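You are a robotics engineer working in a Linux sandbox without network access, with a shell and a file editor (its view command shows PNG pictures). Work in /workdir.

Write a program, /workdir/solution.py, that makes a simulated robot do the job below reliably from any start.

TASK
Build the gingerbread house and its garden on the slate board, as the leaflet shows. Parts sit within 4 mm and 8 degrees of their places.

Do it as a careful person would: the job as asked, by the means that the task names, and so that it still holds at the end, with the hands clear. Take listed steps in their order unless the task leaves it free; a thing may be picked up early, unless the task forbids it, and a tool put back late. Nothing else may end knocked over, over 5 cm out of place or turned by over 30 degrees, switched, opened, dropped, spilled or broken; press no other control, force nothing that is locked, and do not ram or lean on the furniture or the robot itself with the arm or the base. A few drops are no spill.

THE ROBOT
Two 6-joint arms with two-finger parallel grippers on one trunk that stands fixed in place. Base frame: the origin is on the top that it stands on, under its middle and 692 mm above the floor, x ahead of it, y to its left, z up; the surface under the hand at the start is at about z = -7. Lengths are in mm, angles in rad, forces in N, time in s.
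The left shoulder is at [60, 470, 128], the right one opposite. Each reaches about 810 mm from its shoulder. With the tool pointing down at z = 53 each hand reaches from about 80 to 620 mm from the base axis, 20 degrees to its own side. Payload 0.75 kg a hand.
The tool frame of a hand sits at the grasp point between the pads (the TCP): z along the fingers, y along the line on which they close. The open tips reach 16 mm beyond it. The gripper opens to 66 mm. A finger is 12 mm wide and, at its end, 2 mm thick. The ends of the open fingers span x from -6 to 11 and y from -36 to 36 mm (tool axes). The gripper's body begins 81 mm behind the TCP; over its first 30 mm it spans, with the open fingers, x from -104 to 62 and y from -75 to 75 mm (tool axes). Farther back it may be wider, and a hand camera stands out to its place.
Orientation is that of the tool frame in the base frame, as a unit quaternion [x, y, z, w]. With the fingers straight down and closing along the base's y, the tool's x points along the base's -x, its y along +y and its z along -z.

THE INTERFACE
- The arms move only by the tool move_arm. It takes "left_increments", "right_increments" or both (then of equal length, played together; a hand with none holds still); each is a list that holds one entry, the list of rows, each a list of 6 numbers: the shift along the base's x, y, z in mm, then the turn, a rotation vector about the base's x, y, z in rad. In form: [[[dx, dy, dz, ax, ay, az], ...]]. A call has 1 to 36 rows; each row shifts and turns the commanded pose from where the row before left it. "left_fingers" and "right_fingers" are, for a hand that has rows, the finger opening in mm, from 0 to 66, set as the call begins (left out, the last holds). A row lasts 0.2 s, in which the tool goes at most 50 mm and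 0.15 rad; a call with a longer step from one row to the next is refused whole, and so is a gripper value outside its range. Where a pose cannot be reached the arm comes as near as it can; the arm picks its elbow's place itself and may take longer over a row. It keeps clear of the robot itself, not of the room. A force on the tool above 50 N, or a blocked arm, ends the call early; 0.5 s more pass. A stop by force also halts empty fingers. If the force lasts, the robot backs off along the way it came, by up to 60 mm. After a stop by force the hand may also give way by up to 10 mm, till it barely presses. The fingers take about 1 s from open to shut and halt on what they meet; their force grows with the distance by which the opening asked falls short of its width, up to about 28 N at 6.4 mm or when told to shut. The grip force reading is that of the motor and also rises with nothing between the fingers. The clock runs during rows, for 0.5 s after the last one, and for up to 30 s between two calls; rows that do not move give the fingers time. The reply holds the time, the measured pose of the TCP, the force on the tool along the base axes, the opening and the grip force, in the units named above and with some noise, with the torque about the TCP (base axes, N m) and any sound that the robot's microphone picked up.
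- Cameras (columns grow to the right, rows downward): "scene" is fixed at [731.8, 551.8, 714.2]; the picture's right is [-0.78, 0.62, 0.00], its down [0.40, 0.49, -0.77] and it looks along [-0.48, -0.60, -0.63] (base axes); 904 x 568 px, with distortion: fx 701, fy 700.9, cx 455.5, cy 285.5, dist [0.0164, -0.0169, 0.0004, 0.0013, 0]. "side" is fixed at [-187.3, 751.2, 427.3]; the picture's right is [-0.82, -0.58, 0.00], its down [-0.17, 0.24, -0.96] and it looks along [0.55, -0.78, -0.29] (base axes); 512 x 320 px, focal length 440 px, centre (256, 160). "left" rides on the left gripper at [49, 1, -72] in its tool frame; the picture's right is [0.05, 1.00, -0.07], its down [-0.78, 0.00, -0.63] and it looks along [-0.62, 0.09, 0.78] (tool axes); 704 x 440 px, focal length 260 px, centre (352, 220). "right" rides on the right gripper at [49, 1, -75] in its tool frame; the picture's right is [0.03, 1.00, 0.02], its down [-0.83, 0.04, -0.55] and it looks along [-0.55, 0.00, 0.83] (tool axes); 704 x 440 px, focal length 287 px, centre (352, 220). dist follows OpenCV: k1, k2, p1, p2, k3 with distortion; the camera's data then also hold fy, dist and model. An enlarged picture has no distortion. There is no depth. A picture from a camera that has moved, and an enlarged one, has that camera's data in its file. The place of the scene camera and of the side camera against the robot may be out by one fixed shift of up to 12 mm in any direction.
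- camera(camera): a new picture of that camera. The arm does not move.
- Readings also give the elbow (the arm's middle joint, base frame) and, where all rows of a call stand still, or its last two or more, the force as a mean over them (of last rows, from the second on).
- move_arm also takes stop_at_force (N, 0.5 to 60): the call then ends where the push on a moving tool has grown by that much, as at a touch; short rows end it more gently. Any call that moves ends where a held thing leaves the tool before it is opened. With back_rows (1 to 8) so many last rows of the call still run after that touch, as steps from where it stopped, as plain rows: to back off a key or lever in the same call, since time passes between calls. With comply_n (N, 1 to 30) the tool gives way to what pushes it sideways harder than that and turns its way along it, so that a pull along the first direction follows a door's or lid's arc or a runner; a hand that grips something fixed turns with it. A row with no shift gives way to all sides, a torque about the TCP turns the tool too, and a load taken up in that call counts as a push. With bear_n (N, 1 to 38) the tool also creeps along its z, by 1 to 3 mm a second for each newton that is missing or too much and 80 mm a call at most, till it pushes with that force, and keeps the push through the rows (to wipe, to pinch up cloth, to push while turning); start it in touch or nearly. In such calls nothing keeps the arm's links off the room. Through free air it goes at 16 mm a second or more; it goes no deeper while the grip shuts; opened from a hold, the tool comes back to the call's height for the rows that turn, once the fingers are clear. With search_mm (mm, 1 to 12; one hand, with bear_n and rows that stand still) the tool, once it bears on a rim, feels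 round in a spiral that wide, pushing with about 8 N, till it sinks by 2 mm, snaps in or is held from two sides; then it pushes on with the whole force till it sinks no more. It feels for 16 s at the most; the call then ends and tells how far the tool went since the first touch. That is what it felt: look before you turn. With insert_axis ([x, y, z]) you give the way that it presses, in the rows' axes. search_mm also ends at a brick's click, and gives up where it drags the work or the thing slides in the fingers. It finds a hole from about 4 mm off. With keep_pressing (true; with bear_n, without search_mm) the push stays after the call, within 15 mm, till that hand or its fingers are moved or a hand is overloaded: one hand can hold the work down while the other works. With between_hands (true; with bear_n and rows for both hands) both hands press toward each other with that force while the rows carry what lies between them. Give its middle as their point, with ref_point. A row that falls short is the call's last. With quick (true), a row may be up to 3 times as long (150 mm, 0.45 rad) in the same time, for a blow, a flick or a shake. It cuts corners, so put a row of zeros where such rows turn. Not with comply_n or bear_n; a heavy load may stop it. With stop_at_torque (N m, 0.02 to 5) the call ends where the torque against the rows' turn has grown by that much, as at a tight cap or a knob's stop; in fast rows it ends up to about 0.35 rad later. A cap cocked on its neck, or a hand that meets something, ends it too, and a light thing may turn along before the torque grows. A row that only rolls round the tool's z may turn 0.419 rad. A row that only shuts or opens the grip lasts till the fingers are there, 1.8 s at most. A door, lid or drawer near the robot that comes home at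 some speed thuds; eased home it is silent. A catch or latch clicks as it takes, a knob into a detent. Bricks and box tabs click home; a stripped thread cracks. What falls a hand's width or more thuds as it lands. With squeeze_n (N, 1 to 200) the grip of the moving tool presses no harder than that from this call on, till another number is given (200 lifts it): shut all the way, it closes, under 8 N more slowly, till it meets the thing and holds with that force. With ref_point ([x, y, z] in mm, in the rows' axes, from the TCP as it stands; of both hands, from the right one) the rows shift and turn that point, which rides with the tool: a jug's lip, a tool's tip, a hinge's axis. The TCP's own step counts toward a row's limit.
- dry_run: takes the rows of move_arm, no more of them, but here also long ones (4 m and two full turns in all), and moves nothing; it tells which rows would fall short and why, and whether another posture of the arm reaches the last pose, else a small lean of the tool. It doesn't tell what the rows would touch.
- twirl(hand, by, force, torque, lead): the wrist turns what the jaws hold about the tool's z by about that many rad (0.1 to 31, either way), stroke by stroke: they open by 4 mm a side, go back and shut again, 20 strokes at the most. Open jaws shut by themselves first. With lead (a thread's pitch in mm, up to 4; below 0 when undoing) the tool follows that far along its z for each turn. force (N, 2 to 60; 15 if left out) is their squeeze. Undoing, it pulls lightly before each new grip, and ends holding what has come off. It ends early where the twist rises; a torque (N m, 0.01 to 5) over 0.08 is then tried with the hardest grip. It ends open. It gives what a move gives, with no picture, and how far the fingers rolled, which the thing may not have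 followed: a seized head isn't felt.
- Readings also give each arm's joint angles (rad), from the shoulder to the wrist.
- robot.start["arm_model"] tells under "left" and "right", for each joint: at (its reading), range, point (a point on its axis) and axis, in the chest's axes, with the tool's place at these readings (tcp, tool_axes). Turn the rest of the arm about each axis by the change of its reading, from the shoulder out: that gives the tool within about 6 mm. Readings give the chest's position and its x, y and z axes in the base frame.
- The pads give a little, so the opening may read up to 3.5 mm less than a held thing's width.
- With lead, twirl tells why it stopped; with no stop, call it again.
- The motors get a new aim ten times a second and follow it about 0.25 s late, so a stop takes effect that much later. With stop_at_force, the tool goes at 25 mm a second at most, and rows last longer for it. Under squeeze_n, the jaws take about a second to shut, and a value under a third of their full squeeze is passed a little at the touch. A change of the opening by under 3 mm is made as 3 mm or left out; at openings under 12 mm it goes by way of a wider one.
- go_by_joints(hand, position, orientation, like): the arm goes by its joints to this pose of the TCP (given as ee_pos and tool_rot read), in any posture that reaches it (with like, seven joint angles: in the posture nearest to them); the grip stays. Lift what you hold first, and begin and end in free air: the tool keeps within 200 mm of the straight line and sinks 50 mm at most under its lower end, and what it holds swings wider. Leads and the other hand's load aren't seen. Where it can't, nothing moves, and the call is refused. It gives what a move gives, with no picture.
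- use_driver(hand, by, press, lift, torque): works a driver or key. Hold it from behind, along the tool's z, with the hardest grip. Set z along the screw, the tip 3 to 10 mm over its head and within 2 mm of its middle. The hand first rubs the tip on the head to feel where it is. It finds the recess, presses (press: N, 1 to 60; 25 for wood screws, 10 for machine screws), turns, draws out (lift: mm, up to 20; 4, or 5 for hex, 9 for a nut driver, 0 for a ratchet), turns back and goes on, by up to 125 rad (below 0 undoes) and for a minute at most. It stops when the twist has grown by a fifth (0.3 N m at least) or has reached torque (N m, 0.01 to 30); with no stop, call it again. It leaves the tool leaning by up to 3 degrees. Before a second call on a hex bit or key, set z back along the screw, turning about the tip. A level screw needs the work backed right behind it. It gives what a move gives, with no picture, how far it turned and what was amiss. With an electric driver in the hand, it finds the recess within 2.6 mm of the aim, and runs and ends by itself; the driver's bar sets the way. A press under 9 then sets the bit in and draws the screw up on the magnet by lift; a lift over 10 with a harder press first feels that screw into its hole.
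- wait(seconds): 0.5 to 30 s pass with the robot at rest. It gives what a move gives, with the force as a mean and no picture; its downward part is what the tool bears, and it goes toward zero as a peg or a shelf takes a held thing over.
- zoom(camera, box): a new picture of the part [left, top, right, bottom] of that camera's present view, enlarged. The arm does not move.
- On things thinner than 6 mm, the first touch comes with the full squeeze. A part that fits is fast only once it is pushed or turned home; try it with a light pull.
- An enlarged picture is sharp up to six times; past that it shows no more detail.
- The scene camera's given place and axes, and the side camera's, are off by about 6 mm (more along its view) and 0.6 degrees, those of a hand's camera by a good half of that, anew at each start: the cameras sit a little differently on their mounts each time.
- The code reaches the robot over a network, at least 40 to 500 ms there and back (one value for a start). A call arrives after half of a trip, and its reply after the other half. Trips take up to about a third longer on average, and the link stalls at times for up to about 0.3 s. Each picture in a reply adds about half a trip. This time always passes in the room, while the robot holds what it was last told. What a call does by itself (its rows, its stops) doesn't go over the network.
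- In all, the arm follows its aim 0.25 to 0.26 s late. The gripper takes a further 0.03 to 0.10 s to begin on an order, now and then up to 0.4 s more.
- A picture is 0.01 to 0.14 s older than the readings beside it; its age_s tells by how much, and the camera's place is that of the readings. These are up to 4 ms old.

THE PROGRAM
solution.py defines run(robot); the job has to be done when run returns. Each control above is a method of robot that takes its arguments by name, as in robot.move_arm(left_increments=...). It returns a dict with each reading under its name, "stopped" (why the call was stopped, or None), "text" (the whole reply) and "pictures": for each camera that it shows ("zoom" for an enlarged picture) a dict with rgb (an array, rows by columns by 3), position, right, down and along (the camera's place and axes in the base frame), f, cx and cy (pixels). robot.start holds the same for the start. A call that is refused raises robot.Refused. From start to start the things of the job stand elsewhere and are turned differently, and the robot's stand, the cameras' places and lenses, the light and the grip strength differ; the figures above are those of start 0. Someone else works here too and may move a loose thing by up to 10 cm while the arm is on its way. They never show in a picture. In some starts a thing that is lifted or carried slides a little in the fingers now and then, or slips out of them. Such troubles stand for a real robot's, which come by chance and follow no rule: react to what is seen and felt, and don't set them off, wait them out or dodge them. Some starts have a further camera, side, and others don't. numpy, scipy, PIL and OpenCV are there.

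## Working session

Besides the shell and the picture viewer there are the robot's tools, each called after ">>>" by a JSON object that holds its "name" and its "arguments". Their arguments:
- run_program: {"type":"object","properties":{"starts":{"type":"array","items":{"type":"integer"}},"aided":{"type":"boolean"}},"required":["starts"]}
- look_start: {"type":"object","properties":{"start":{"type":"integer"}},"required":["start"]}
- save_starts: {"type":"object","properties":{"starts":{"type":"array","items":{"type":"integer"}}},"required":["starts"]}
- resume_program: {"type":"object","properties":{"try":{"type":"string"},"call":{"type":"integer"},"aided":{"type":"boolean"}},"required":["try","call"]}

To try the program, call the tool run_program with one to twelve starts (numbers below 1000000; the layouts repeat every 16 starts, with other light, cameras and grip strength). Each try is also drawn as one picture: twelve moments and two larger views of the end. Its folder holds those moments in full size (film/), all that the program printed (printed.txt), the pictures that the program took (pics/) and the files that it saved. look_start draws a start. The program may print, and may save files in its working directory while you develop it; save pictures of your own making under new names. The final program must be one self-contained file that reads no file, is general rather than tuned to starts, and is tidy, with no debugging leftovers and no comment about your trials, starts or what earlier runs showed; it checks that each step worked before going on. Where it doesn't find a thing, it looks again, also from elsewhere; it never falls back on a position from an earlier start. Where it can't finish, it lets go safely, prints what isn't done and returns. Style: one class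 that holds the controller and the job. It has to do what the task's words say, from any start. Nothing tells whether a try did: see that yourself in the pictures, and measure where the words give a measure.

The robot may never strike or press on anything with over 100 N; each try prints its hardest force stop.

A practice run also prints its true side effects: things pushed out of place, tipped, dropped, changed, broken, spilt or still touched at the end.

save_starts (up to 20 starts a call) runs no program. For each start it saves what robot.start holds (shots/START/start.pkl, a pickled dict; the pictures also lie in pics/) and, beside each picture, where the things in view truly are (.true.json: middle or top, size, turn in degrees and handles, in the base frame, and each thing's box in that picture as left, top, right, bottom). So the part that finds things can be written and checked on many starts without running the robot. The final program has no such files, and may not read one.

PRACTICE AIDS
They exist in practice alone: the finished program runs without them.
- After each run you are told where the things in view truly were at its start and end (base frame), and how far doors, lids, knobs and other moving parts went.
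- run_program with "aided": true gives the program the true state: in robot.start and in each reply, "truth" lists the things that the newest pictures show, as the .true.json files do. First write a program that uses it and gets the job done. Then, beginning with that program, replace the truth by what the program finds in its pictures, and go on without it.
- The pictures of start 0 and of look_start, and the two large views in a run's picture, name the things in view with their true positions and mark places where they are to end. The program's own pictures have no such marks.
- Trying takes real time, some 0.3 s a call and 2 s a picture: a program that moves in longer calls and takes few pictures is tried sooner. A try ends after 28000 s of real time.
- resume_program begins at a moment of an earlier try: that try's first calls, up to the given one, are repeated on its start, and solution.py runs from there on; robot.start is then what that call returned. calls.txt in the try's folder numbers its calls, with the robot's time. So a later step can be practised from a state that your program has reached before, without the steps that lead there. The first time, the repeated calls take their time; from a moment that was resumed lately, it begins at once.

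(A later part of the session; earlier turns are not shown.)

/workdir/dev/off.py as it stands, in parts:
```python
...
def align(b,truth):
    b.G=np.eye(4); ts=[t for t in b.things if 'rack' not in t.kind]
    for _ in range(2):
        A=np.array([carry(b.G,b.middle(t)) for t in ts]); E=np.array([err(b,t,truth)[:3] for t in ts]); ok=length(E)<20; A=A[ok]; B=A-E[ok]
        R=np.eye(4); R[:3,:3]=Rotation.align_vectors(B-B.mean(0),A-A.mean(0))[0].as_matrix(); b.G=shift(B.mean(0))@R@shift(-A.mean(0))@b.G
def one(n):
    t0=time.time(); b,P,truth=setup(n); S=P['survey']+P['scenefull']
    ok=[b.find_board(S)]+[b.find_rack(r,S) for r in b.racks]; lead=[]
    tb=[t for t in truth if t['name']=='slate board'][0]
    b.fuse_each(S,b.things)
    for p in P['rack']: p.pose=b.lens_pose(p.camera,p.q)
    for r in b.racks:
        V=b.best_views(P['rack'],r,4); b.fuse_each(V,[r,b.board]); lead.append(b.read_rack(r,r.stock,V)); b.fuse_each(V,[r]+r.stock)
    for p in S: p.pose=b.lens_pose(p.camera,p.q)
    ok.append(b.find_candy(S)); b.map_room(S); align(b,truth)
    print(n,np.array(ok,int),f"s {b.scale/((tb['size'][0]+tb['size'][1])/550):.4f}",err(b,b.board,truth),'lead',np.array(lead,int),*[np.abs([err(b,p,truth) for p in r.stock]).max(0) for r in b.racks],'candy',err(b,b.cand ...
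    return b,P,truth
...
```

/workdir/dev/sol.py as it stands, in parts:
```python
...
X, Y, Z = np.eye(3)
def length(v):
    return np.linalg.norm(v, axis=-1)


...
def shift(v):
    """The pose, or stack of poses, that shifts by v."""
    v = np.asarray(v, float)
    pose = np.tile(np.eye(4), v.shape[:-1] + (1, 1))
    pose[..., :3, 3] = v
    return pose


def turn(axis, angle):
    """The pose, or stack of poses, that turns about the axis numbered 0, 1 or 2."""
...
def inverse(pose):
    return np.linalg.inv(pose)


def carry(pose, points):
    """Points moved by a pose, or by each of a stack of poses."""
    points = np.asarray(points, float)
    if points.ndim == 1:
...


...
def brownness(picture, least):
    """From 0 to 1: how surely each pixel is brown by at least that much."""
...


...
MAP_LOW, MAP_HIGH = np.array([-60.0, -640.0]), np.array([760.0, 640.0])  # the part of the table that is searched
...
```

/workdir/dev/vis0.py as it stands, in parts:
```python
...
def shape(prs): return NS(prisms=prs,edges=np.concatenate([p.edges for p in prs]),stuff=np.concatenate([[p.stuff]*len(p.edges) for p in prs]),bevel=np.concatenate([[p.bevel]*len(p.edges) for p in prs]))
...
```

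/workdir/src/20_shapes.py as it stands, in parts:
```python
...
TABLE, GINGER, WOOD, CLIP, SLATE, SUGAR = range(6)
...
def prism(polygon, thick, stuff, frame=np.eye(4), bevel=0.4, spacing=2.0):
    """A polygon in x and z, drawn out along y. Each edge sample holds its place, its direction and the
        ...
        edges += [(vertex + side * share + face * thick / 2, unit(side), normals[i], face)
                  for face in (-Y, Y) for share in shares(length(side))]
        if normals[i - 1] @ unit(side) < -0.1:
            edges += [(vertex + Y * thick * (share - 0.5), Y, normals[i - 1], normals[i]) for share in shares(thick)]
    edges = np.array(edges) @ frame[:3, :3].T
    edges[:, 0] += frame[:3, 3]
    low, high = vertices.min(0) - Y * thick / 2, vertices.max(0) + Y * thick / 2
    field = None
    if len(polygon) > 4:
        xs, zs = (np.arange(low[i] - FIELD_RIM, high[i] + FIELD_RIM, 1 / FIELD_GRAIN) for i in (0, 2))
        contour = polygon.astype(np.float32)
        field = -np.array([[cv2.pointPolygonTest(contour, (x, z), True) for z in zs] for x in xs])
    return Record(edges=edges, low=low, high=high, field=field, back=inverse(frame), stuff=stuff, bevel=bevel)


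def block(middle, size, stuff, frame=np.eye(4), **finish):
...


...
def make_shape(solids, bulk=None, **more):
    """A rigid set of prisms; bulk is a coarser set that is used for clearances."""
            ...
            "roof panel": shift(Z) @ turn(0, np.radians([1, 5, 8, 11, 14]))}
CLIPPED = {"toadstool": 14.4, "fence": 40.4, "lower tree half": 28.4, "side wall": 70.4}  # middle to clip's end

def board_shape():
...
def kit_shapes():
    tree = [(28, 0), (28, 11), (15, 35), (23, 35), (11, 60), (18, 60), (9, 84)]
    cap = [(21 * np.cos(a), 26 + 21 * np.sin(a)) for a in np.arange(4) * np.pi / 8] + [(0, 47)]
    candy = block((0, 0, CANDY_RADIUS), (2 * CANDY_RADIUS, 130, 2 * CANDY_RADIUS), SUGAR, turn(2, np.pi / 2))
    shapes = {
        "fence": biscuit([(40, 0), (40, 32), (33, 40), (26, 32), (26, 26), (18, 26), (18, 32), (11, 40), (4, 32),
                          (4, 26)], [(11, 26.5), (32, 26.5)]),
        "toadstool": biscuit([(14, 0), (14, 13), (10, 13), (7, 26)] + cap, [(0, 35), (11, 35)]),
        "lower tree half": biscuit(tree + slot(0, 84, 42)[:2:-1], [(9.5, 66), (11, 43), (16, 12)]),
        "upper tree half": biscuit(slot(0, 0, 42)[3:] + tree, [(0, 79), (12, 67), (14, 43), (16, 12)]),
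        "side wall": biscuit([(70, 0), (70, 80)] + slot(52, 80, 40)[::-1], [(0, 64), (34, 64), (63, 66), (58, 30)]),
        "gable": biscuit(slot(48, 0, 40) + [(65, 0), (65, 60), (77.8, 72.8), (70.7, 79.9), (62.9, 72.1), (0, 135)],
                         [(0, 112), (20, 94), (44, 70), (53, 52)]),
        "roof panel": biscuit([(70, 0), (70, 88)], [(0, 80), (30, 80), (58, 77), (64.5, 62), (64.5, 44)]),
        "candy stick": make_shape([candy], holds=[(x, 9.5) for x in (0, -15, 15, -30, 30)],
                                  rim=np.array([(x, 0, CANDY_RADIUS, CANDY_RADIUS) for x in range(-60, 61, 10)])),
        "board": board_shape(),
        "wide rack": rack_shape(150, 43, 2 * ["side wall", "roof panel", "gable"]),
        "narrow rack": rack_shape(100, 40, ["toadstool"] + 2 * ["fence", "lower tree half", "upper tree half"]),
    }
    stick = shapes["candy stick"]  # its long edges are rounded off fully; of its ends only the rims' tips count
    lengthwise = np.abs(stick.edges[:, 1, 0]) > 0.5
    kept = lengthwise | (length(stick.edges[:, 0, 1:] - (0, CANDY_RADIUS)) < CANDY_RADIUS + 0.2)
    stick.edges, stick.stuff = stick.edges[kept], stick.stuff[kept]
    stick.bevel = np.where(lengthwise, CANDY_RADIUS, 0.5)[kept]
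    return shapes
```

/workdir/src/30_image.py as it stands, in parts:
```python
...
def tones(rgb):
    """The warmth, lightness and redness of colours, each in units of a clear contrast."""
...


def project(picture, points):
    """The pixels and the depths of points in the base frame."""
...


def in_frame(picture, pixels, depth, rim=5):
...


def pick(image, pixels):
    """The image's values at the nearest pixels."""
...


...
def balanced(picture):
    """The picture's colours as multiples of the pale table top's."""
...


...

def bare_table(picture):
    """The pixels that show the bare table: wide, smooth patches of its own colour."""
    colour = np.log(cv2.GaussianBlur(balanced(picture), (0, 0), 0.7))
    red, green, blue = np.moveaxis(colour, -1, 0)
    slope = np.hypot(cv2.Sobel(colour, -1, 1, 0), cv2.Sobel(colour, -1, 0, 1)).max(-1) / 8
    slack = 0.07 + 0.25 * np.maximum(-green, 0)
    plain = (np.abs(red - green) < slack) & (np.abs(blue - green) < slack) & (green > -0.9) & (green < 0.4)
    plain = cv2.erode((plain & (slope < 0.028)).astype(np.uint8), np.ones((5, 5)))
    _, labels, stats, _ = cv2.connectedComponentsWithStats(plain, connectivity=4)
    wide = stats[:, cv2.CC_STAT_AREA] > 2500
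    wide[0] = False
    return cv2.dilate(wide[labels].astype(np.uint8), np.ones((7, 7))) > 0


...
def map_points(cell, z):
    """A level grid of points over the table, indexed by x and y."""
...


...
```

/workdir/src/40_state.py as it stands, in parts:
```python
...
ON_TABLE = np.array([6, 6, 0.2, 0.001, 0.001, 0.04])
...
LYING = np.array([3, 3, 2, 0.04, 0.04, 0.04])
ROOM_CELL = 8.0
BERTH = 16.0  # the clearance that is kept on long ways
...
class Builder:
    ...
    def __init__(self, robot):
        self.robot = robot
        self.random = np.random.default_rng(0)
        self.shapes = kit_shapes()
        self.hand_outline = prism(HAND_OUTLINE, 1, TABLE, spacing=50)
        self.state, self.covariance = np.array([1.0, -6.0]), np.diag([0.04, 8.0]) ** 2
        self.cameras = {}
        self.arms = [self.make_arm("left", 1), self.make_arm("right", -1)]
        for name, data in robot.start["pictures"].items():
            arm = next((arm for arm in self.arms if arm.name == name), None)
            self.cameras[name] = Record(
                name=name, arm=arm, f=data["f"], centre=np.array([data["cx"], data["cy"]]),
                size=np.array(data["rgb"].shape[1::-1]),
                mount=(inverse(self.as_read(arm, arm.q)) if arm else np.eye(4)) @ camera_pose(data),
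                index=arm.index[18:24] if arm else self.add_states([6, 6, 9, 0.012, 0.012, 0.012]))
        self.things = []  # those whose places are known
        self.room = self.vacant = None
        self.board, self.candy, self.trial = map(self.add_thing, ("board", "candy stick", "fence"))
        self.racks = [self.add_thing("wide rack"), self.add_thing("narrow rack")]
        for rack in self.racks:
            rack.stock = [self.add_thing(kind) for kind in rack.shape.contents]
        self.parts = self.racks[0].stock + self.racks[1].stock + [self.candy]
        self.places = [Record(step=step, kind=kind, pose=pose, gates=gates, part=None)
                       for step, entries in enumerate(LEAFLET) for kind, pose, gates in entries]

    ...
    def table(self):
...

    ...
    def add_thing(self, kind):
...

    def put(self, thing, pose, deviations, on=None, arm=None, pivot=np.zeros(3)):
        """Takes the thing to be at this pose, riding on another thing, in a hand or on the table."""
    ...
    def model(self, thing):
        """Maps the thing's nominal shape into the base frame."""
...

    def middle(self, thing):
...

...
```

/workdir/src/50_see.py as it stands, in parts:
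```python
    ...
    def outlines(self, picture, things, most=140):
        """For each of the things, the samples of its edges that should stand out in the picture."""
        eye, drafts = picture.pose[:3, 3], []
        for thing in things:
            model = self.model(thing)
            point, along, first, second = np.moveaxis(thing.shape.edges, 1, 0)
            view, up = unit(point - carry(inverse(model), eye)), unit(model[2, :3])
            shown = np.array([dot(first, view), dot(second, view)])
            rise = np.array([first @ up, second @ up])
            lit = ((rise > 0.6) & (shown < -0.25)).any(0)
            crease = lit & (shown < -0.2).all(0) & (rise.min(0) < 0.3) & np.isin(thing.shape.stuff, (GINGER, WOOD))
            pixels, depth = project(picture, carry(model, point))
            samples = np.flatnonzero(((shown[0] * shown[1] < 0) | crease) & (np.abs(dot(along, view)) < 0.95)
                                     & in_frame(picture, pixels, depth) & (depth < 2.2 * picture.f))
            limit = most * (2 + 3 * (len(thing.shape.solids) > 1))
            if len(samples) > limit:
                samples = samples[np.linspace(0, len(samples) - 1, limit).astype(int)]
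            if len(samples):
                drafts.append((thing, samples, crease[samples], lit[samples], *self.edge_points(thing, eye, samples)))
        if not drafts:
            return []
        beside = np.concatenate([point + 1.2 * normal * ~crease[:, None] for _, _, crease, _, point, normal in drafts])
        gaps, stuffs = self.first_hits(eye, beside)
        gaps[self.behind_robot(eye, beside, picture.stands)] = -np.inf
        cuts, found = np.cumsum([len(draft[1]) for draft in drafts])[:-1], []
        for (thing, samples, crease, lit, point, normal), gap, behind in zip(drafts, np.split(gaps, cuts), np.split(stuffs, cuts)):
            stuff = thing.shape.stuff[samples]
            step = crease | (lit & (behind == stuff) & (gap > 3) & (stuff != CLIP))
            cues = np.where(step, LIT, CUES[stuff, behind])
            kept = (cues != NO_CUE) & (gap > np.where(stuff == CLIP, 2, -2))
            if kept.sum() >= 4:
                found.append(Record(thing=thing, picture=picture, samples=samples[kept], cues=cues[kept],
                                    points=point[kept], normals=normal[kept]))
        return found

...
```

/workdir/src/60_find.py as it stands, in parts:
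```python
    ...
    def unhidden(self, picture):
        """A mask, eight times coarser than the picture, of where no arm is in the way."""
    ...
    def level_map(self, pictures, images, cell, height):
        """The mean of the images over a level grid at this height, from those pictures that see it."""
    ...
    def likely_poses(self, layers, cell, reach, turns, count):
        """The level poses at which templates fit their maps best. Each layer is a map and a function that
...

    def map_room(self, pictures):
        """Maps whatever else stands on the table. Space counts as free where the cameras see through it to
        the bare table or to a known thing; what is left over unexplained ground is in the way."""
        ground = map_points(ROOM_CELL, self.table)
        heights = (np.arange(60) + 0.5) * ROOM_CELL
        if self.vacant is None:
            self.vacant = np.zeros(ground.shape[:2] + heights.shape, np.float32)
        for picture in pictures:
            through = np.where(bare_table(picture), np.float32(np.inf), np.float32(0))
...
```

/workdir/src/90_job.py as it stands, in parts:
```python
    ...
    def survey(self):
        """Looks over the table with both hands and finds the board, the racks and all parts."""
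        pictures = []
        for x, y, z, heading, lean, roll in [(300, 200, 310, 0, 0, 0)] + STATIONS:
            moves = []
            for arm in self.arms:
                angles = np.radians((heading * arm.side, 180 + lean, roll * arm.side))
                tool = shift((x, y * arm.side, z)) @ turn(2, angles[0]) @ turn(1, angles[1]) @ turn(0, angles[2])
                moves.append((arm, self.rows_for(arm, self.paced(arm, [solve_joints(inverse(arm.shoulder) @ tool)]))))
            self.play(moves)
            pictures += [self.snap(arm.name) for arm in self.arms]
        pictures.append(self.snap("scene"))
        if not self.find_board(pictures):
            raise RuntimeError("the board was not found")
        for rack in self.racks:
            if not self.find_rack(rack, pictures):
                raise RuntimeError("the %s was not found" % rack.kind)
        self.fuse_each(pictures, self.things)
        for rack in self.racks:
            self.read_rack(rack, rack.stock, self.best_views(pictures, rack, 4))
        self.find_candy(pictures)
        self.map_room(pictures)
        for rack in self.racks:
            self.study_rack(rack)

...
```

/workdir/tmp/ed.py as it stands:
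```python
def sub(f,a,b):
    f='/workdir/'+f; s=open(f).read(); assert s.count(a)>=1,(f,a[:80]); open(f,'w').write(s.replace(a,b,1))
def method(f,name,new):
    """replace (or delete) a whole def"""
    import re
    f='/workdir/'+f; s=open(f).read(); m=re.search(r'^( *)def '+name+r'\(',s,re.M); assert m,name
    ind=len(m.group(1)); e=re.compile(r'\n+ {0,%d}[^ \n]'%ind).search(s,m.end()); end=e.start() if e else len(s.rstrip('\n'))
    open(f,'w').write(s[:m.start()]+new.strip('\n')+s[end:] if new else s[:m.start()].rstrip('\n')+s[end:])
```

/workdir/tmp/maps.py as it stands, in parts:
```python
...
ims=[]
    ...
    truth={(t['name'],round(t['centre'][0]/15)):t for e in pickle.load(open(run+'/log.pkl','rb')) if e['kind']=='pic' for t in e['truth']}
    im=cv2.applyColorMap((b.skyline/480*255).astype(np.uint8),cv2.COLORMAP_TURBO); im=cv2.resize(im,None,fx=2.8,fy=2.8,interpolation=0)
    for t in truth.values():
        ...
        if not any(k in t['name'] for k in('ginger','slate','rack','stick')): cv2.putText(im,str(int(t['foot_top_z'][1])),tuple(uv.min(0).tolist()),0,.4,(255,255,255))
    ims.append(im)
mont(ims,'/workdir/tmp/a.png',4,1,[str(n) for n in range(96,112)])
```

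View /workdir/tmp/a.png

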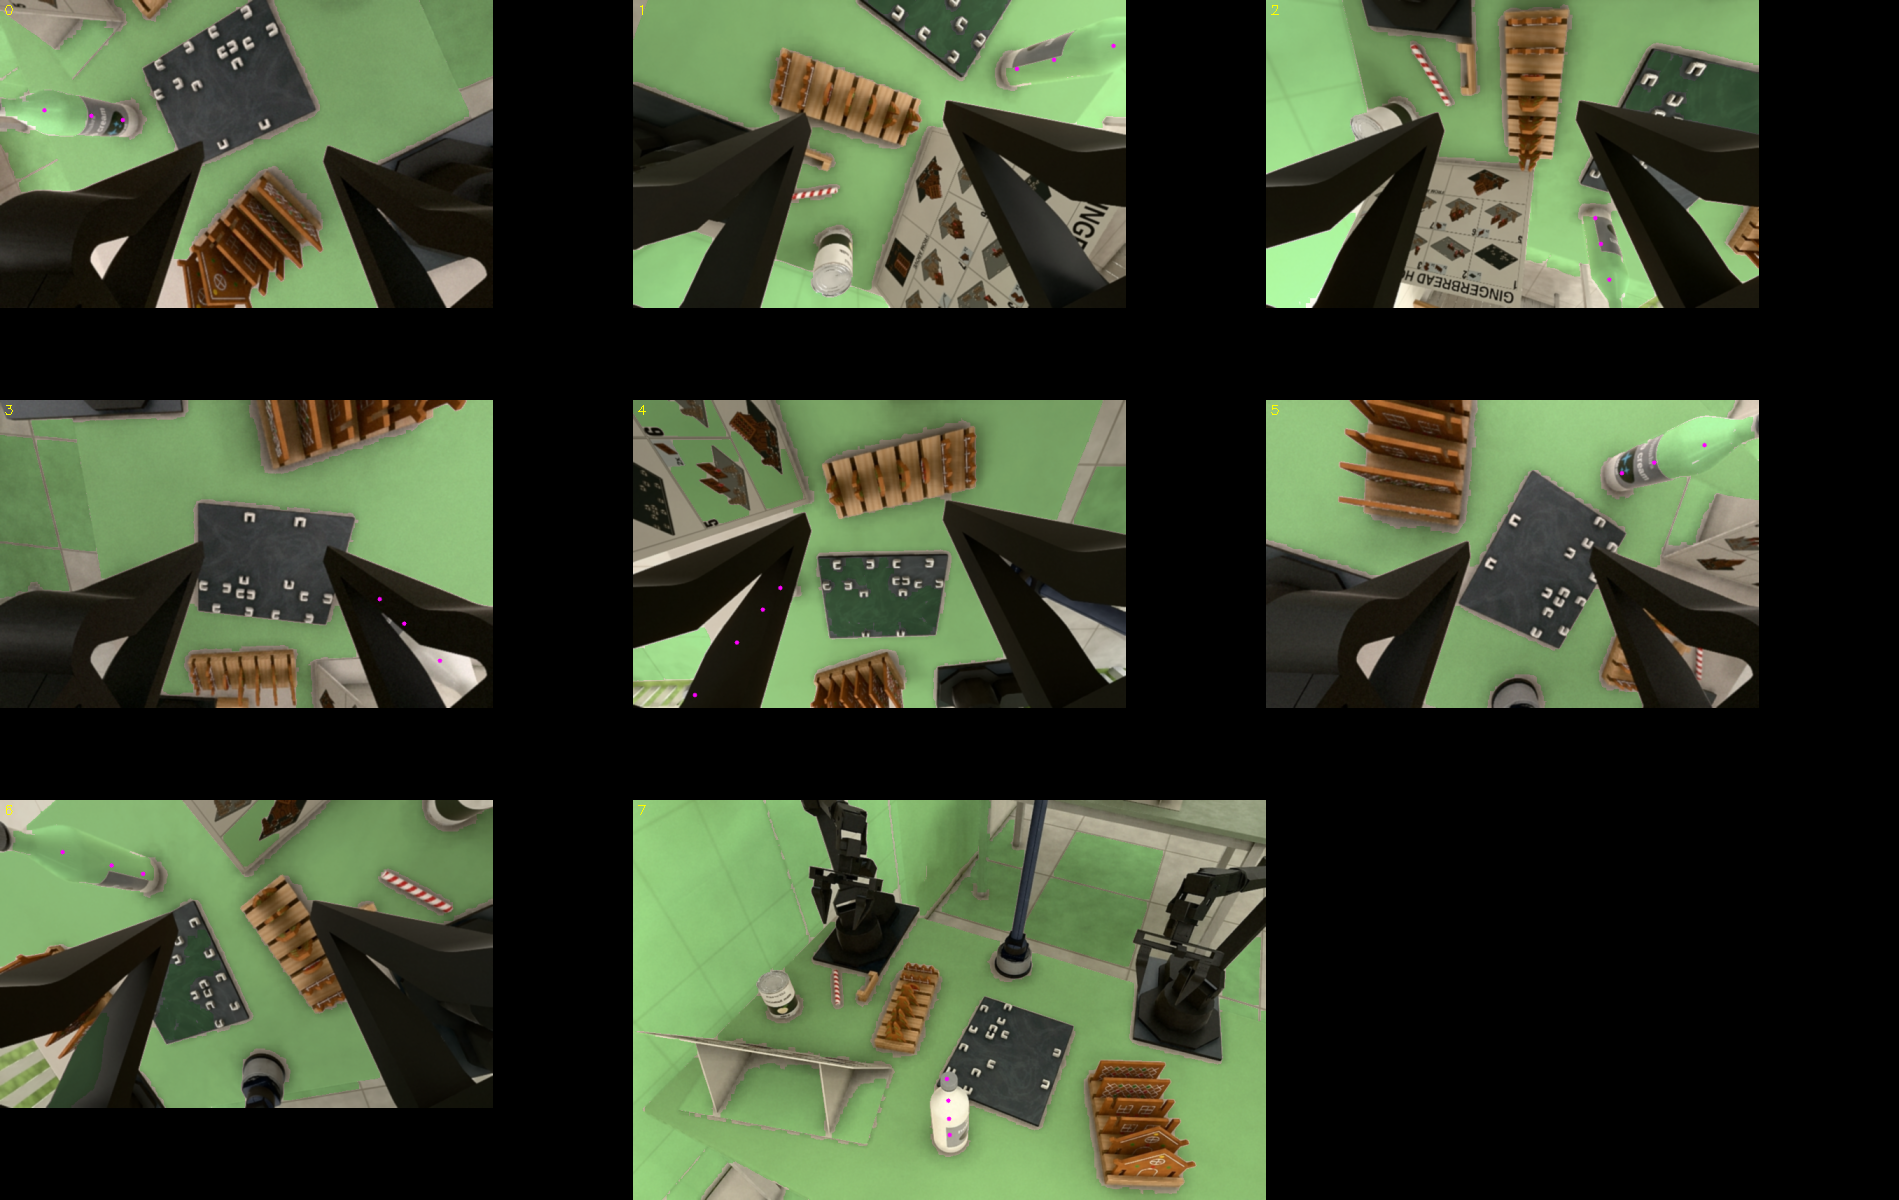

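```bash
cd /workdir
cat > tmp/e1.py <<'EOF'
from ed import *
method('src/30_image.py','bare_table','''
def bare_patches(picture):
    """Labels the wide, smooth patches that have about the table's colour; all else gets 0."""
    colour = np.log(cv2.GaussianBlur(balanced(picture), (0, 0), 0.7))
    red, green, blue = np.moveaxis(colour, -1, 0)
    slope = np.hypot(cv2.Sobel(colour, -1, 1, 0), cv2.Sobel(colour, -1, 0, 1)).max(-1) / 8
    slack = 0.07 + 0.25 * np.maximum(-green, 0)
    plain = (np.abs(red - green) < slack) & (np.abs(blue - green) < slack) & (green > -0.9) & (green < 0.4)
    plain = cv2.erode((plain & (slope < 0.028)).astype(np.uint8), np.ones((5, 5)))
    _, labels, stats, _ = cv2.connectedComponentsWithStats(plain, connectivity=4)
    return ndimage.maximum_filter(labels * (stats[labels, cv2.CC_STAT_AREA] > 2500), 7)
''')
sub('src/20_shapes.py','CLIPPED = ','''CARD, CARD_LEAN = np.array([420.0, 297.0]), np.radians(30)  # the leaflet's size and lean; the middles of its prints:
PRINTS = [(x, 0, z) for x in (-153, -51, 51, 153) for z in (122, 214)] + [(-102, 0, 45), (102, 0, 45)]
CLIPPED = ''')
sub('src/40_state.py','ROOM_CELL = 8.0','ROOM_CELL, TALLEST = 8.0, 260.0  # the cells of the map of other things, and how tall those may be')
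sub('src/40_state.py','self.room = self.vacant = None','self.room = None')
method('src/60_find.py','map_room','''
    def find_leaflet(self, pictures):
        """The level pose of the middle of the leaflet's foot, found by its grid of dark prints; or None."""
        around = np.array([(0, 0, 0), (-50, 0, -22), (50, 0, -22), (-48, 0, 24), (0, 0, -42)])
        spots = carry(turn(0, -CARD_LEAN), (np.array(PRINTS)[:, None] + around).reshape(-1, 3))
        shades = [cv2.GaussianBlur(picture.tones[..., 1], (0, 0), 2.5) for picture in pictures]
        tries = self.random.uniform((300, -600, 0, -2.6, 0.95), (780, 600, 0, -0.55, 1.05), (20000, 5))
        for share in (1, 0.6, 0.3, 0.15, 0):
            points = carry(shift(tries[:, :3] + self.table * Z) @ turn(2, tries[:, 3]), spots * tries[:, 4, None, None])
            scores = np.zeros(len(tries))
            for picture, shade in zip(pictures, shades):
                near = np.flatnonzero(in_frame(picture, *project(picture, points[:, ::len(around)])).sum(1) > 2)
                pixels, depth = project(picture, points[near].reshape(-1, len(PRINTS), len(around), 3))
                seen = (in_frame(picture, pixels, depth) & pick(self.unhidden(picture), pixels / 8)).all(-1)
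                light = pick(shade, pixels)
                scores[near] += (seen * np.clip(light[..., 1:].min(-1) - light[..., 0] - 0.1, -0.2, 0.6)).sum(1)
            best = tries[np.argsort(-scores)[:20]]
            tries = np.r_[best, np.repeat(best, 30, 0) + self.random.normal(size=(600, 5)) * (15, 15, 0, 0.08, 0.03) * share]
        print('leaflet', scores.max(), best[0] * (1, 1, 1, 57.3, 100), self.scale)
        return shift(best[0, :3] + self.table * Z) @ turn(2, best[0, 3]) if scores.max() > 3 else None

    def map_room(self, pictures):
        """Maps whatever else stands on the table. Something stands where the ground is neither bare nor under
        a known thing; it is taken to reach up to where the cameras surely see through to the table."""
        ground = map_points(ROOM_CELL, self.table)
        heights = (np.arange(60) + 0.5) * ROOM_CELL
        cells = (ground[:, :, None] + np.outer(heights[heights < TALLEST], Z)).astype(np.float32)
        apart = np.full(ground.shape[:2], np.inf)
        for thing in self.things:
            local = carry(inverse(self.model(thing)), ground + Z * (self.middle(thing)[2] - self.table))
            apart = np.minimum(apart, np.maximum(thing.shape.low - local, local - thing.shape.high).max(-1))
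        maybe, surely = np.zeros((2,) + cells.shape[:3])
        for picture in pictures:
            patches, known = bare_patches(picture), np.zeros(picture.size[::-1], np.uint8)
            for thing in self.things:
                pixels, depth = project(picture, carry(self.model(thing), thing.shape.edges[::3, 0]))
                if depth.min() > 30:
                    cv2.fillConvexPoly(known, cv2.convexHull(pixels.astype(np.int32)), 1)
            known = cv2.dilate(known, np.ones((9, 9))) > 0
            pixels, depth = project(picture, ground[(apart > 12) & (apart < 36)])
            on_table = np.bincount(pick(patches, pixels[in_frame(picture, pixels, depth)]), minlength=patches.max() + 1) > 25
            pixels, depth = project(picture, cells)
            seen = in_frame(picture, pixels, depth, 1) & pick(self.unhidden(picture), pixels / 8)
            maybe += seen * pick(np.where(known | (patches > 0), 1, -0.3), pixels)
            surely += seen * pick(np.where(known, 0.5, np.where(on_table[patches] & (patches > 0), 1, -0.25)), pixels)
        leaflet, wedge = self.find_leaflet(pictures), np.zeros(ground.shape[:2])
        if leaflet is not None:
            across, behind, _ = np.moveaxis(carry(inverse(leaflet), ground), -1, 0)
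            under = (np.abs(across) < CARD[0] / 2 + 12) & (behind > -14) & (behind < CARD[1] * np.sin(CARD_LEAN) + 12)
            wedge[under], apart[under] = behind[under] / np.tan(CARD_LEAN) + 4, 0
        footing = ndimage.binary_opening((maybe[..., :3].mean(-1) < 0) & (apart > 14), np.ones((3, 3)))
        filled = (ndimage.binary_dilation(footing, iterations=2) & (apart > 14))[..., None] & (surely < 0.2)
        filled = ndimage.binary_opening(filled, np.ones((2, 2, 2)))
        rooted = ndimage.binary_propagation(filled & (cells[..., 2] < 40), mask=ndimage.binary_dilation(filled, iterations=2))
        self.skyline = np.maximum(((filled & rooted) * (cells[..., 2] - self.table)).max(-1), wedge)
        self.skyline[(ground[..., 0] < 195) & (np.abs(ground[..., 1]) > 310)] = 10
        self.skyline[length(ground[..., :2] - (-7, 0)) < 90] = 0
        self.skyline[length(ground[..., :2] - (-7, 0)) < 56] = 105
        self.skyline[:, [0, -1]] = np.inf
        pole = length(ground[..., None, :2] - np.outer(10 - 0.266 * heights, X[:2])) < 22
        self.room = ndimage.distance_transform_edt((heights > self.skyline[..., None]) & ~pole) * ROOM_CELL - ROOM_CELL / 2
''')
EOF
PYTHONPATH=tmp python tmp/e1.py; ./build.sh; sed -i 's/b.skyline\/480\*255/np.minimum(b.skyline,300)\/300*255/' tmp/maps.py; cd dev; python off.py 2>&1 | cut -c1-200; cd ..; python tmp/maps.py
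```

```text
leaflet 15.000000238418579 [ 510.5 -331.6    0.   -96.3   91.1] 0.9625779714860766
96 [1 1 1 1] s 0.9989 [ 0.2 -0.   0.1 -0.4] lead [269  41] [0.6 0.6 0.6 0.5] [0.7 0.8 0.5 0.8] candy [ 0.8 -0.3  0.4 -0.1] 9s
leaflet 10.823445439338684 [ 583.2 -223.1    0.   -83.8  112.1] 1.047119279283132
97 [1 1 1 1] s 1.0033 [ 0.   0.5 -0.4  0.2] lead [236  71] [0.6 1.3 0.5 0.5] [0.7 1.  1.1 0.2] candy [ 0.8  0.4 -3.4 -1.2] 10s
leaflet 8.4000004529953 [ 495.1 -465.3    0.   -95.7  103.5] 0.9794595645064313
98 [1 1 1 1] s 0.9994 [-0.   0.1  0.8 -0.2] lead [329 131] [0.7 0.5 1.  0.5] [0.6 0.5 1.2 0.7] candy [-2.4  0.  -2.3  0.6] 10s
leaflet 14.400000095367432 [ 484.3 -269.1    0.   -85.3   98.7] 0.9773135933883441
99 [1 1 1 1] s 0.9973 [ 0.1  0.1 -0.   0.5] lead [355  77] [0.6 0.9 0.8 0.5] [1.1 0.9 1.1 0.8] candy [-2.2  0.1  2.9  3.3] 10s
leaflet 15.07046389579773 [ 511.4 -201.4    0.   -90.5  102.3] 1.0343523135536181
100 [1 1 1 1] s 1.0016 [ 0.1  0.6  0.2 -0.3] lead [302  57] [0.5 1.2 0.6 0.5] [1.1 0.9 1.5 0.6] candy [ 0.5 -2.8 -4.2 -1.9] 9s
leaflet 5.932057350873947 [ 480.4 -186.     0.   -78.5  105.9] 0.9657648604982451
101 [1 1 1 1] s 0.9928 [-0.4 -0.3  0.7  0.2] lead [241  47] [0.9 2.3 0.5 0.1] [1.4 1.7 0.6 0.4] candy [ 1.5  1.2 -0.1  0.2] 9s
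leaflet 12.847394347190857 [ 477.9 -281.4    0.   -83.2   99.6] 0.9373830566337134
102 [1 1 1 1] s 0.9972 [-0.  -0.1  0.   0.2] lead [186  77] [0.8 1.4 0.2 0.1] [0.2 1.1 0.7 0.6] candy [0.1 1.1 0.4 0.1] 10s
leaflet 4.3314798176288605 [320.6 364.3   0.  -53.2 101.1] 0.9536120396698932
103 [1 1 1 1] s 1.0009 [ 0.2 -0.   0.6  0.2] lead [229 121] [0.5 0.7 0.4 0.6] [0.5 0.5 0.4 0.4] candy [-1.2 -1.  -0.8 -0.2] 10s
leaflet 6.409943580627441 [ 636.6 -244.7    0.   -94.3  111.7] 1.0224376710242475
104 [1 1 1 1] s 0.9988 [0.2 0.3 0.1 0.4] lead [177 126] [0.3 0.4 1.  0.6] [0.6 0.2 0.7 0.7] candy [-0.3 -0.1 -1.9 -0.3] 9s
leaflet 8.400000095367432 [ 684.8 -367.9    0.   -96.5   96.3] 1.0112794415662534
105 [1 1 1 1] s 1.0022 [-0.4 -0.2 -0.4  0.4] lead [296 118] [0.7 1.4 0.8 0.4] [0.9 1.3 0.6 0.5] candy [ 0.2  0.   1.4 -0.1] 9s
leaflet 16.200000166893005 [ 475.  -316.     0.  -100.3   87. ] 0.9787961254723964
107 [1 1 1 1] s 1.0025 [ 0.4 -0.1  0.   0.5] lead [173  76] [0.2 0.7 0.3 0.1] [0.5 1.  0.8 0.9] candy [0.2 1.2 2.5 0.2] 9s
leaflet 6.600000023841858 [ 584.2 -465.2    0.   -86.8  103.2] 1.036067278272885
106 [1 1 1 1] s 0.9997 [ 0.3  0.   0.5 -0.2] lead [369  70] [0.8 0.7 0.7 0.5] [0.6 0.4 0.9 1.3] candy [ 2.2  0.2  1.5 -0.2] 10s
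leaflet 8.729850053787231 [ 604.6 -265.9    0.   -86.2  106.1] 1.0072317903685148
109 [1 1 1 1] s 1.0000 [-0.   0.7 -0.5  0.2] lead [ 49 165] [0.5 1.2 0.6 0.6] [0.8 1.1 0.8 0.1] candy [-0.2 -1.   1.8 -0.1] 10s
leaflet 18.38263213634491 [ 469.7 -212.6    0.   -99.2   94.4] 0.9344968964691389
108 [1 1 1 1] s 0.9999 [ 0.3  0.7 -0.  -0. ] lead [14 37] [40.7 11.2  1.2  0.9] [0.9 0.8 0.4 0.3] candy [0.6 0.7 0.6 0.1] 10s
leaflet 12.36255419254303 [540.2 -99.9   0.  -72.2 104.4] 1.0124161648270174
110 [1 1 1 1] s 0.9961 [ 0.4  0.2 -0.2  0.2] lead [232  79] [0.9 1.  0.3 0.7] [0.8 1.1 0.8 0.4] candy [-0.5 -1.  -0.5 -0.8] 9s
leaflet 7.883410811424255 [ 469.2 -414.1    0.   -84.    95.9] 1.018118925030551
111 [1 1 1 1] s 0.9946 [0.7 0.2 0.2 0.2] lead [468  27] [1.1 1.9 0.2 0.2] [0.7 1.6 0.8 0.5] candy [1.3 2.3 1.6 1.5] 9s
```

View /workdir/tmp/a.png

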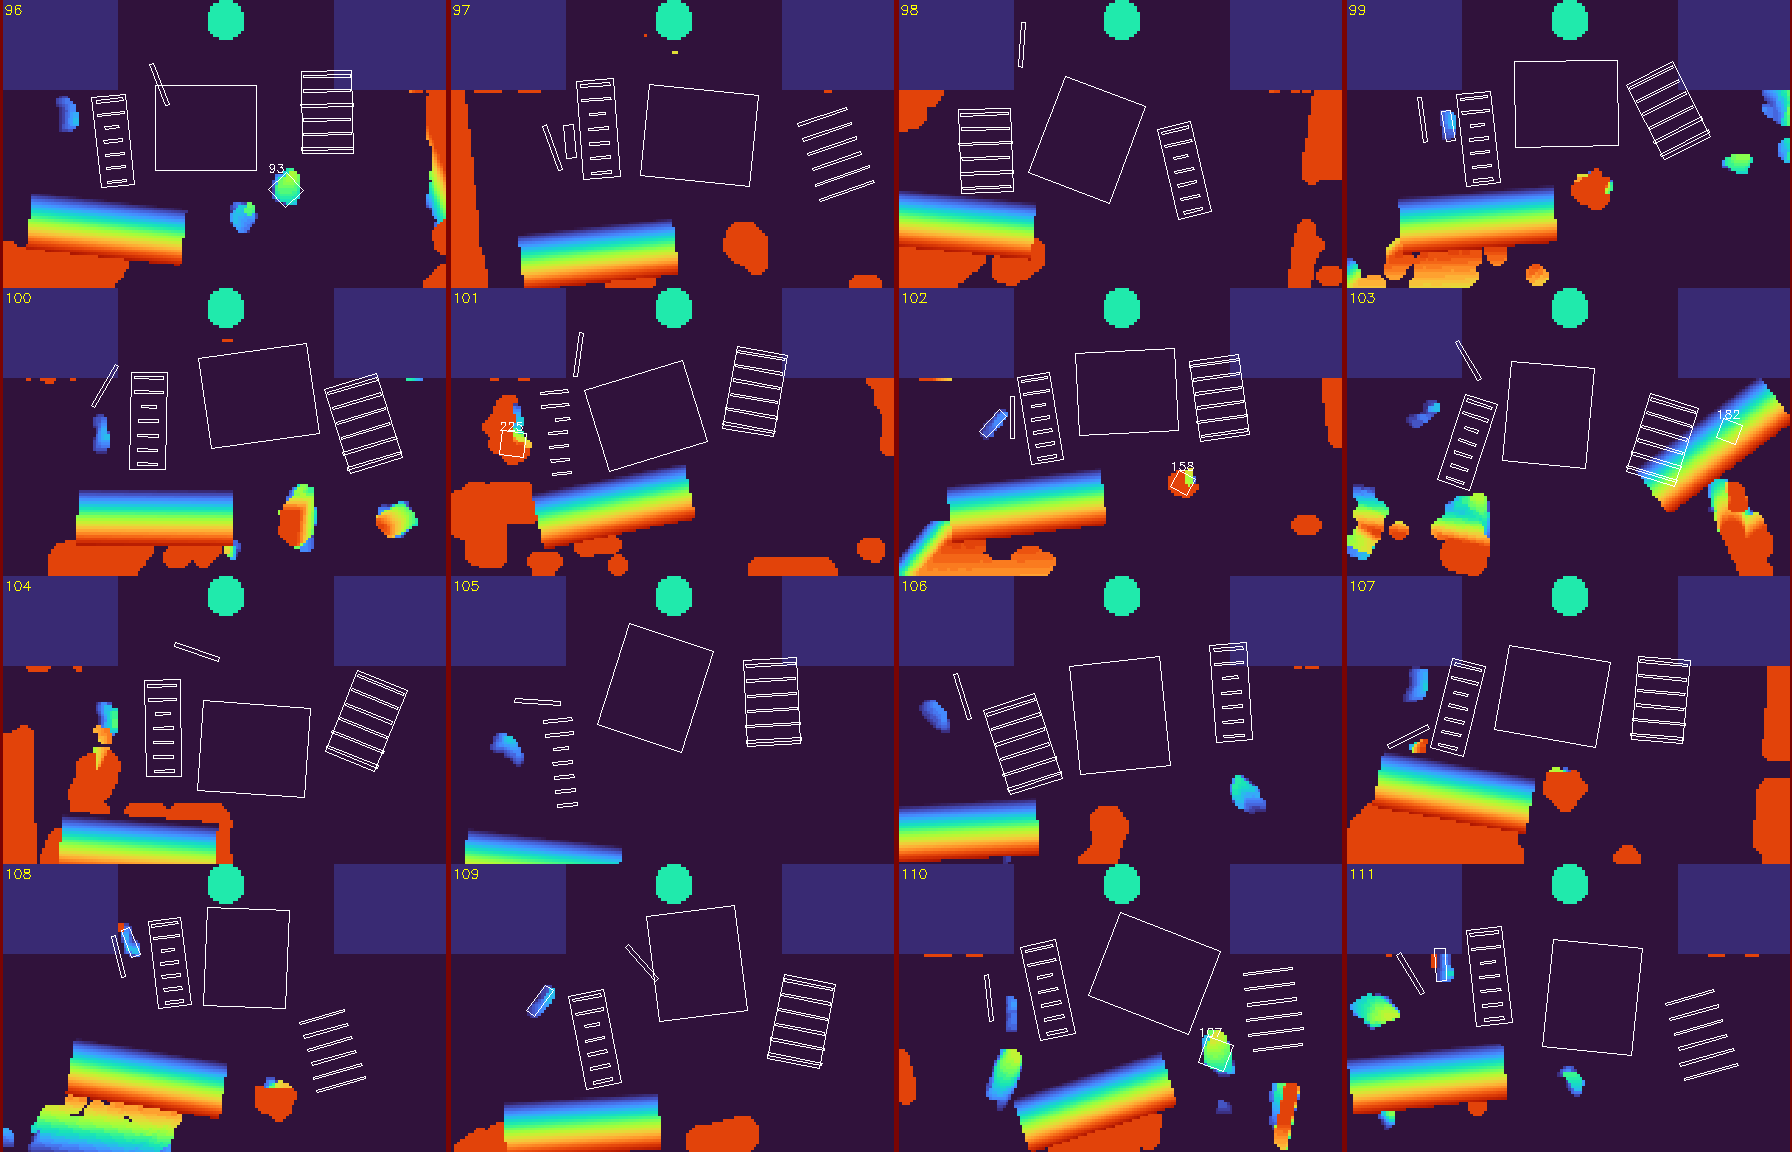

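```bash
cd /workdir; cat > tmp/e1.py <<'EOF'
from ed import *
sub('src/20_shapes.py','if len(polygon) > 4:','if len(polygon) != 4:')
sub('src/20_shapes.py','''CARD, CARD_LEAN = np.array([420.0, 297.0]), np.radians(30)  # the leaflet's size and lean; the middles of its prints:
''','''# The middles of the leaflet's prints, on its card.
''')
sub('src/20_shapes.py','''        "board": board_shape(),
''','''        "board": board_shape(),
        "leaflet": make_shape([prism([(-4, 0), (152, 0), (146, 260)], 424, TABLE, turn(2, np.pi / 2), spacing=12)]),
        "stick rest": make_shape([block((0, 0, 11), (90, 28, 22), TABLE, spacing=5)]),
''')
sub('src/50_see.py','step = crease | (lit & (behind == stuff) & (gap > 3) & (stuff != CLIP))','step = crease | (lit & (behind == stuff) & (gap > 3))')
sub('src/50_see.py','lit = ((rise > 0.6) & (shown < -0.25)).any(0)','lit = ((rise > 0.6) & (shown < -0.25)).any(0) & np.isin(thing.shape.stuff, (GINGER, WOOD))')
sub('src/50_see.py','(rise.min(0) < 0.3) & np.isin(thing.shape.stuff, (GINGER, WOOD))','(rise.min(0) < 0.3)')
sub('src/40_state.py','self.room = None','self.room, self.rooms = None, []')
method('src/60_find.py','find_leaflet','''
    def known_mask(self, picture):
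        """The pixels that known things take up."""
        mask = np.zeros(picture.size[::-1], np.uint8)
        for thing in self.things:
            pixels, depth = project(picture, carry(self.model(thing), thing.shape.edges[:, 0]))
            if (depth > 30).any():
                cv2.fillConvexPoly(mask, cv2.convexHull(pixels[depth > 30].astype(np.int32)), 1)
        return cv2.dilate(mask, np.ones((9, 9))) > 0

    def find_leaflet(self, pictures):
        """Finds the leaflet on its stand by its grid of dark prints."""
        around = np.array([(0, 0, 0), (-50, 0, -22), (50, 0, -22), (-48, 0, 24), (0, 0, -42)])
        spots = carry(turn(0, -np.pi / 6), (np.array(PRINTS)[:, None] + around).reshape(-1, 3)) * self.scale
        shades = [np.where(self.known_mask(picture), np.nan, cv2.GaussianBlur(picture.tones[..., 1], (0, 0), 3.5))
                  for picture in pictures]
        tries = self.random.uniform((300, -600, self.table, -2.6), (780, 600, self.table, -0.55), (40000, 4))
        for share in (1, 0.7, 0.4, 0.2, 0):
            points, scores = carry(shift(tries[:, :3]) @ turn(2, tries[:, 3]), spots), np.zeros(len(tries))
            for picture, shade in zip(pictures, shades):
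                near = np.flatnonzero(in_frame(picture, *project(picture, points[:, ::len(around)])).sum(1) > 2)
                pixels, depth = project(picture, points[near].reshape(-1, len(PRINTS), len(around), 3))
                seen = (in_frame(picture, pixels, depth) & pick(self.unhidden(picture), pixels / 8)).all(-1)
                light = pick(shade, pixels)
                darker = (light[..., 1:].min(-1) + light[..., 1:].mean(-1)) / 2 - light[..., 0]
                scores[near] += np.nansum(seen * np.clip(np.tanh(darker) - 0.2, -0.3, 1), 1)
            best = tries[np.argsort(-scores)[:int(10 + 90 * share)]]
            tries = np.repeat(best, 20, 0) + self.random.normal(size=(20 * len(best), 4)) * (15, 15, 0, 0.08) * share
        print('leaflet', scores.max(), best[0] * (1, 1, 1, 57.3), self.scale)
        if scores.max() > 2:
            self.put(self.add_thing("leaflet"), shift(best[0, :3]) @ turn(2, best[0, 3]), ON_TABLE)

    def find_rest(self, pictures):
        """Finds the small wooden rest that came with the candy stick."""
        half = self.shapes["stick rest"].high[:2] * self.scale - 2
        images = [brownness(picture, 0.3) * ~self.known_mask(picture) for picture in pictures]
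        low = self.level_map(pictures, images, 4, 8) - self.level_map(pictures, images, 4, 70)
        for fit, pose in self.likely_poses([(low, lambda xy: (np.abs(xy) - half).max(-1))], 4, 68, np.arange(24) * np.pi / 24, 1):
            print('rest', fit)
            self.put(self.add_thing("stick rest"), pose, ON_TABLE)
''')
method('src/60_find.py','map_room','''
    def map_room(self, pictures):
        """Maps whatever else stands on the table: that is where the ground is neither bare nor under a known
        thing. The wary map takes all of it to be tall; the lean one leaves out what the cameras see through."""
        ground = map_points(ROOM_CELL, self.table)
        heights = (np.arange(60) + 0.5) * ROOM_CELL
        cells = (ground[:, :, None] + np.outer(heights[heights < TALLEST], Z)).astype(np.float32)
        apart = np.full(ground.shape[:2], np.inf)
        for thing in self.things:
            local = carry(inverse(self.model(thing)), ground + Z * (self.middle(thing)[2] - self.table))
            apart = np.minimum(apart, np.maximum(thing.shape.low - local, local - thing.shape.high).max(-1))
        plain, empty = np.zeros((2,) + cells.shape[:3])
        for picture in pictures:
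            patches, known = bare_patches(picture), self.known_mask(picture)
            pixels, depth = project(picture, ground[(apart > 12) & (apart < 36)])
            of_table = np.bincount(pick(patches, pixels[in_frame(picture, pixels, depth)]), minlength=patches.max() + 1) > 25
            pixels, depth = project(picture, cells)
            seen = in_frame(picture, pixels, depth, 1) & pick(self.unhidden(picture), pixels / 8)
            plain += seen * pick(np.where(known, 0.3, np.where(patches > 0, 1, -0.4)), pixels)
            empty += seen * pick(np.where(known, 0.5, np.where(of_table[patches] & (patches > 0), 1, -0.25)), pixels)
        plates = (ground[..., 0] < 180) & (np.abs(ground[..., 1]) > 325)
        post = length(ground[..., :2] - (-7, 0)) < 56
        unknown = (apart > 14) & ~ndimage.binary_dilation(plates | post, iterations=4)
        footing = ndimage.binary_opening((plain[..., :3].mean(-1) < 0) & unknown, np.ones((3, 3)))
        footing = ndimage.binary_dilation(footing, iterations=2) & unknown
        filled = ndimage.binary_opening(footing[..., None] & (empty < 0.2), np.ones((2, 2, 2)))
        rooted = ndimage.binary_propagation(filled & (cells[..., 2] < 40), mask=ndimage.binary_dilation(filled, iterations=2))
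        pole = length(ground[..., None, :2] - np.outer(10 - 0.266 * heights, X[:2])) < 22
        self.rooms, self.skylines = [], []
        for skyline in (footing * TALLEST, ((filled & rooted) * (cells[..., 2] - self.table)).max(-1), 0):
            skyline = skyline + 10.0 * plates + 105.0 * post
            skyline[:, [0, -1]] = np.inf
            self.skylines.append(skyline)
            self.rooms.append((ndimage.distance_transform_edt((heights > skyline[..., None]) & ~pole) - 0.5) * ROOM_CELL)
        self.room = self.rooms[0]
''')
sub('dev/off.py','b.map_room(S)','b.find_leaflet(S); b.find_rest(S); b.map_room(S)')
sub('dev/off.py',"if 'rack' not in t.kind]","if 'rack' not in t.kind and t.kind not in('leaflet','stick rest')]")
sub('src/90_job.py','        self.map_room(pictures)\n','        self.find_leaflet(pictures)\n        self.find_rest(pictures)\n        self.map_room(pictures)\n')
sub('tmp/maps.py',"np.minimum(b.skyline,300)","np.minimum(np.maximum(b.skylines[1],b.skylines[0]/8),300)")
sub('tmp/maps.py',"    ims.append(im)","""    for t in b.things:
        if t.kind in('leaflet','stick rest'): cv2.polylines(im,[cv2.convexHull(((carry(b.model(t),t.shape.edges[:,0])[:,:2]-MAP_LOW)/8*2.8+1.4)[:,::-1].astype(np.int32))],True,(0,255,255))
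    ims.append(im)""")
EOF
PYTHONPATH=tmp python tmp/e1.py; ./build.sh; cd dev; python off.py 2>&1 | grep -v '^[0-9]' | cut -c1-60 | paste - - - -; cd ..; python tmp/maps.py
```

```text
leaflet 15.450407028198242 [ 501.1 -324.4   -5.2  -95. ] 0.9	rest 0.8785963	leaflet 8.632735013961792 [ 593.5 -230.7   -9.9  -84.4] 1.04	rest 0.34134647
leaflet 6.818505898118019 [ 517.6 -471.5   -8.8 -103.4] 0.97	rest 0.5768424	leaflet 13.958559811115265 [ 498.5 -280.2   -0.8  -86.2] 0.9	rest 0.52972806
leaflet 13.939659118652344 [ 511.5 -199.3  -10.5  -89.6] 1.0	rest 0.6036798	leaflet 5.737843528389931 [ 495.5 -196.7   -4.3  -76.2] 0.96	rest 0.6707381
leaflet 12.177159667015076 [ 485.1 -287.9   -6.4  -85.3] 0.9	rest 0.49726546	leaflet 3.4044681787490845 [388.1 369.4  -3.3 -40.4] 0.95361	rest 0.7071195
leaflet 4.435021087527275 [ 461.1 -177.6   -8.4  -71.9] 1.02	rest 0.6944137	leaflet 9.243532001972198 [ 679.6 -365.9  -10.7  -99.9] 1.01	rest 0.79404086
leaflet 7.320711135864258 [ 594.9 -461.6   -7.9  -92.1] 1.03	rest 0.7057203	leaflet 15.685223579406738 [ 470.5 -315.9   -0.   -99.7] 0.9	rest 0.9041888
leaflet 19.324362993240356 [ 475.5 -215.3   -7.9 -102.1] 0.9	rest 0.52837396	leaflet 7.650754690170288 [ 632.  -281.6   -7.5  -88. ] 1.00	rest 0.6498821
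leaflet 12.67702031135559 [ 554.8 -102.7   -8.4  -67.9] 1.01	rest 0.484091	leaflet 8.388947248458862 [ 459.5 -416.7   -9.1  -82.6] 1.01	rest 0.5674341
```

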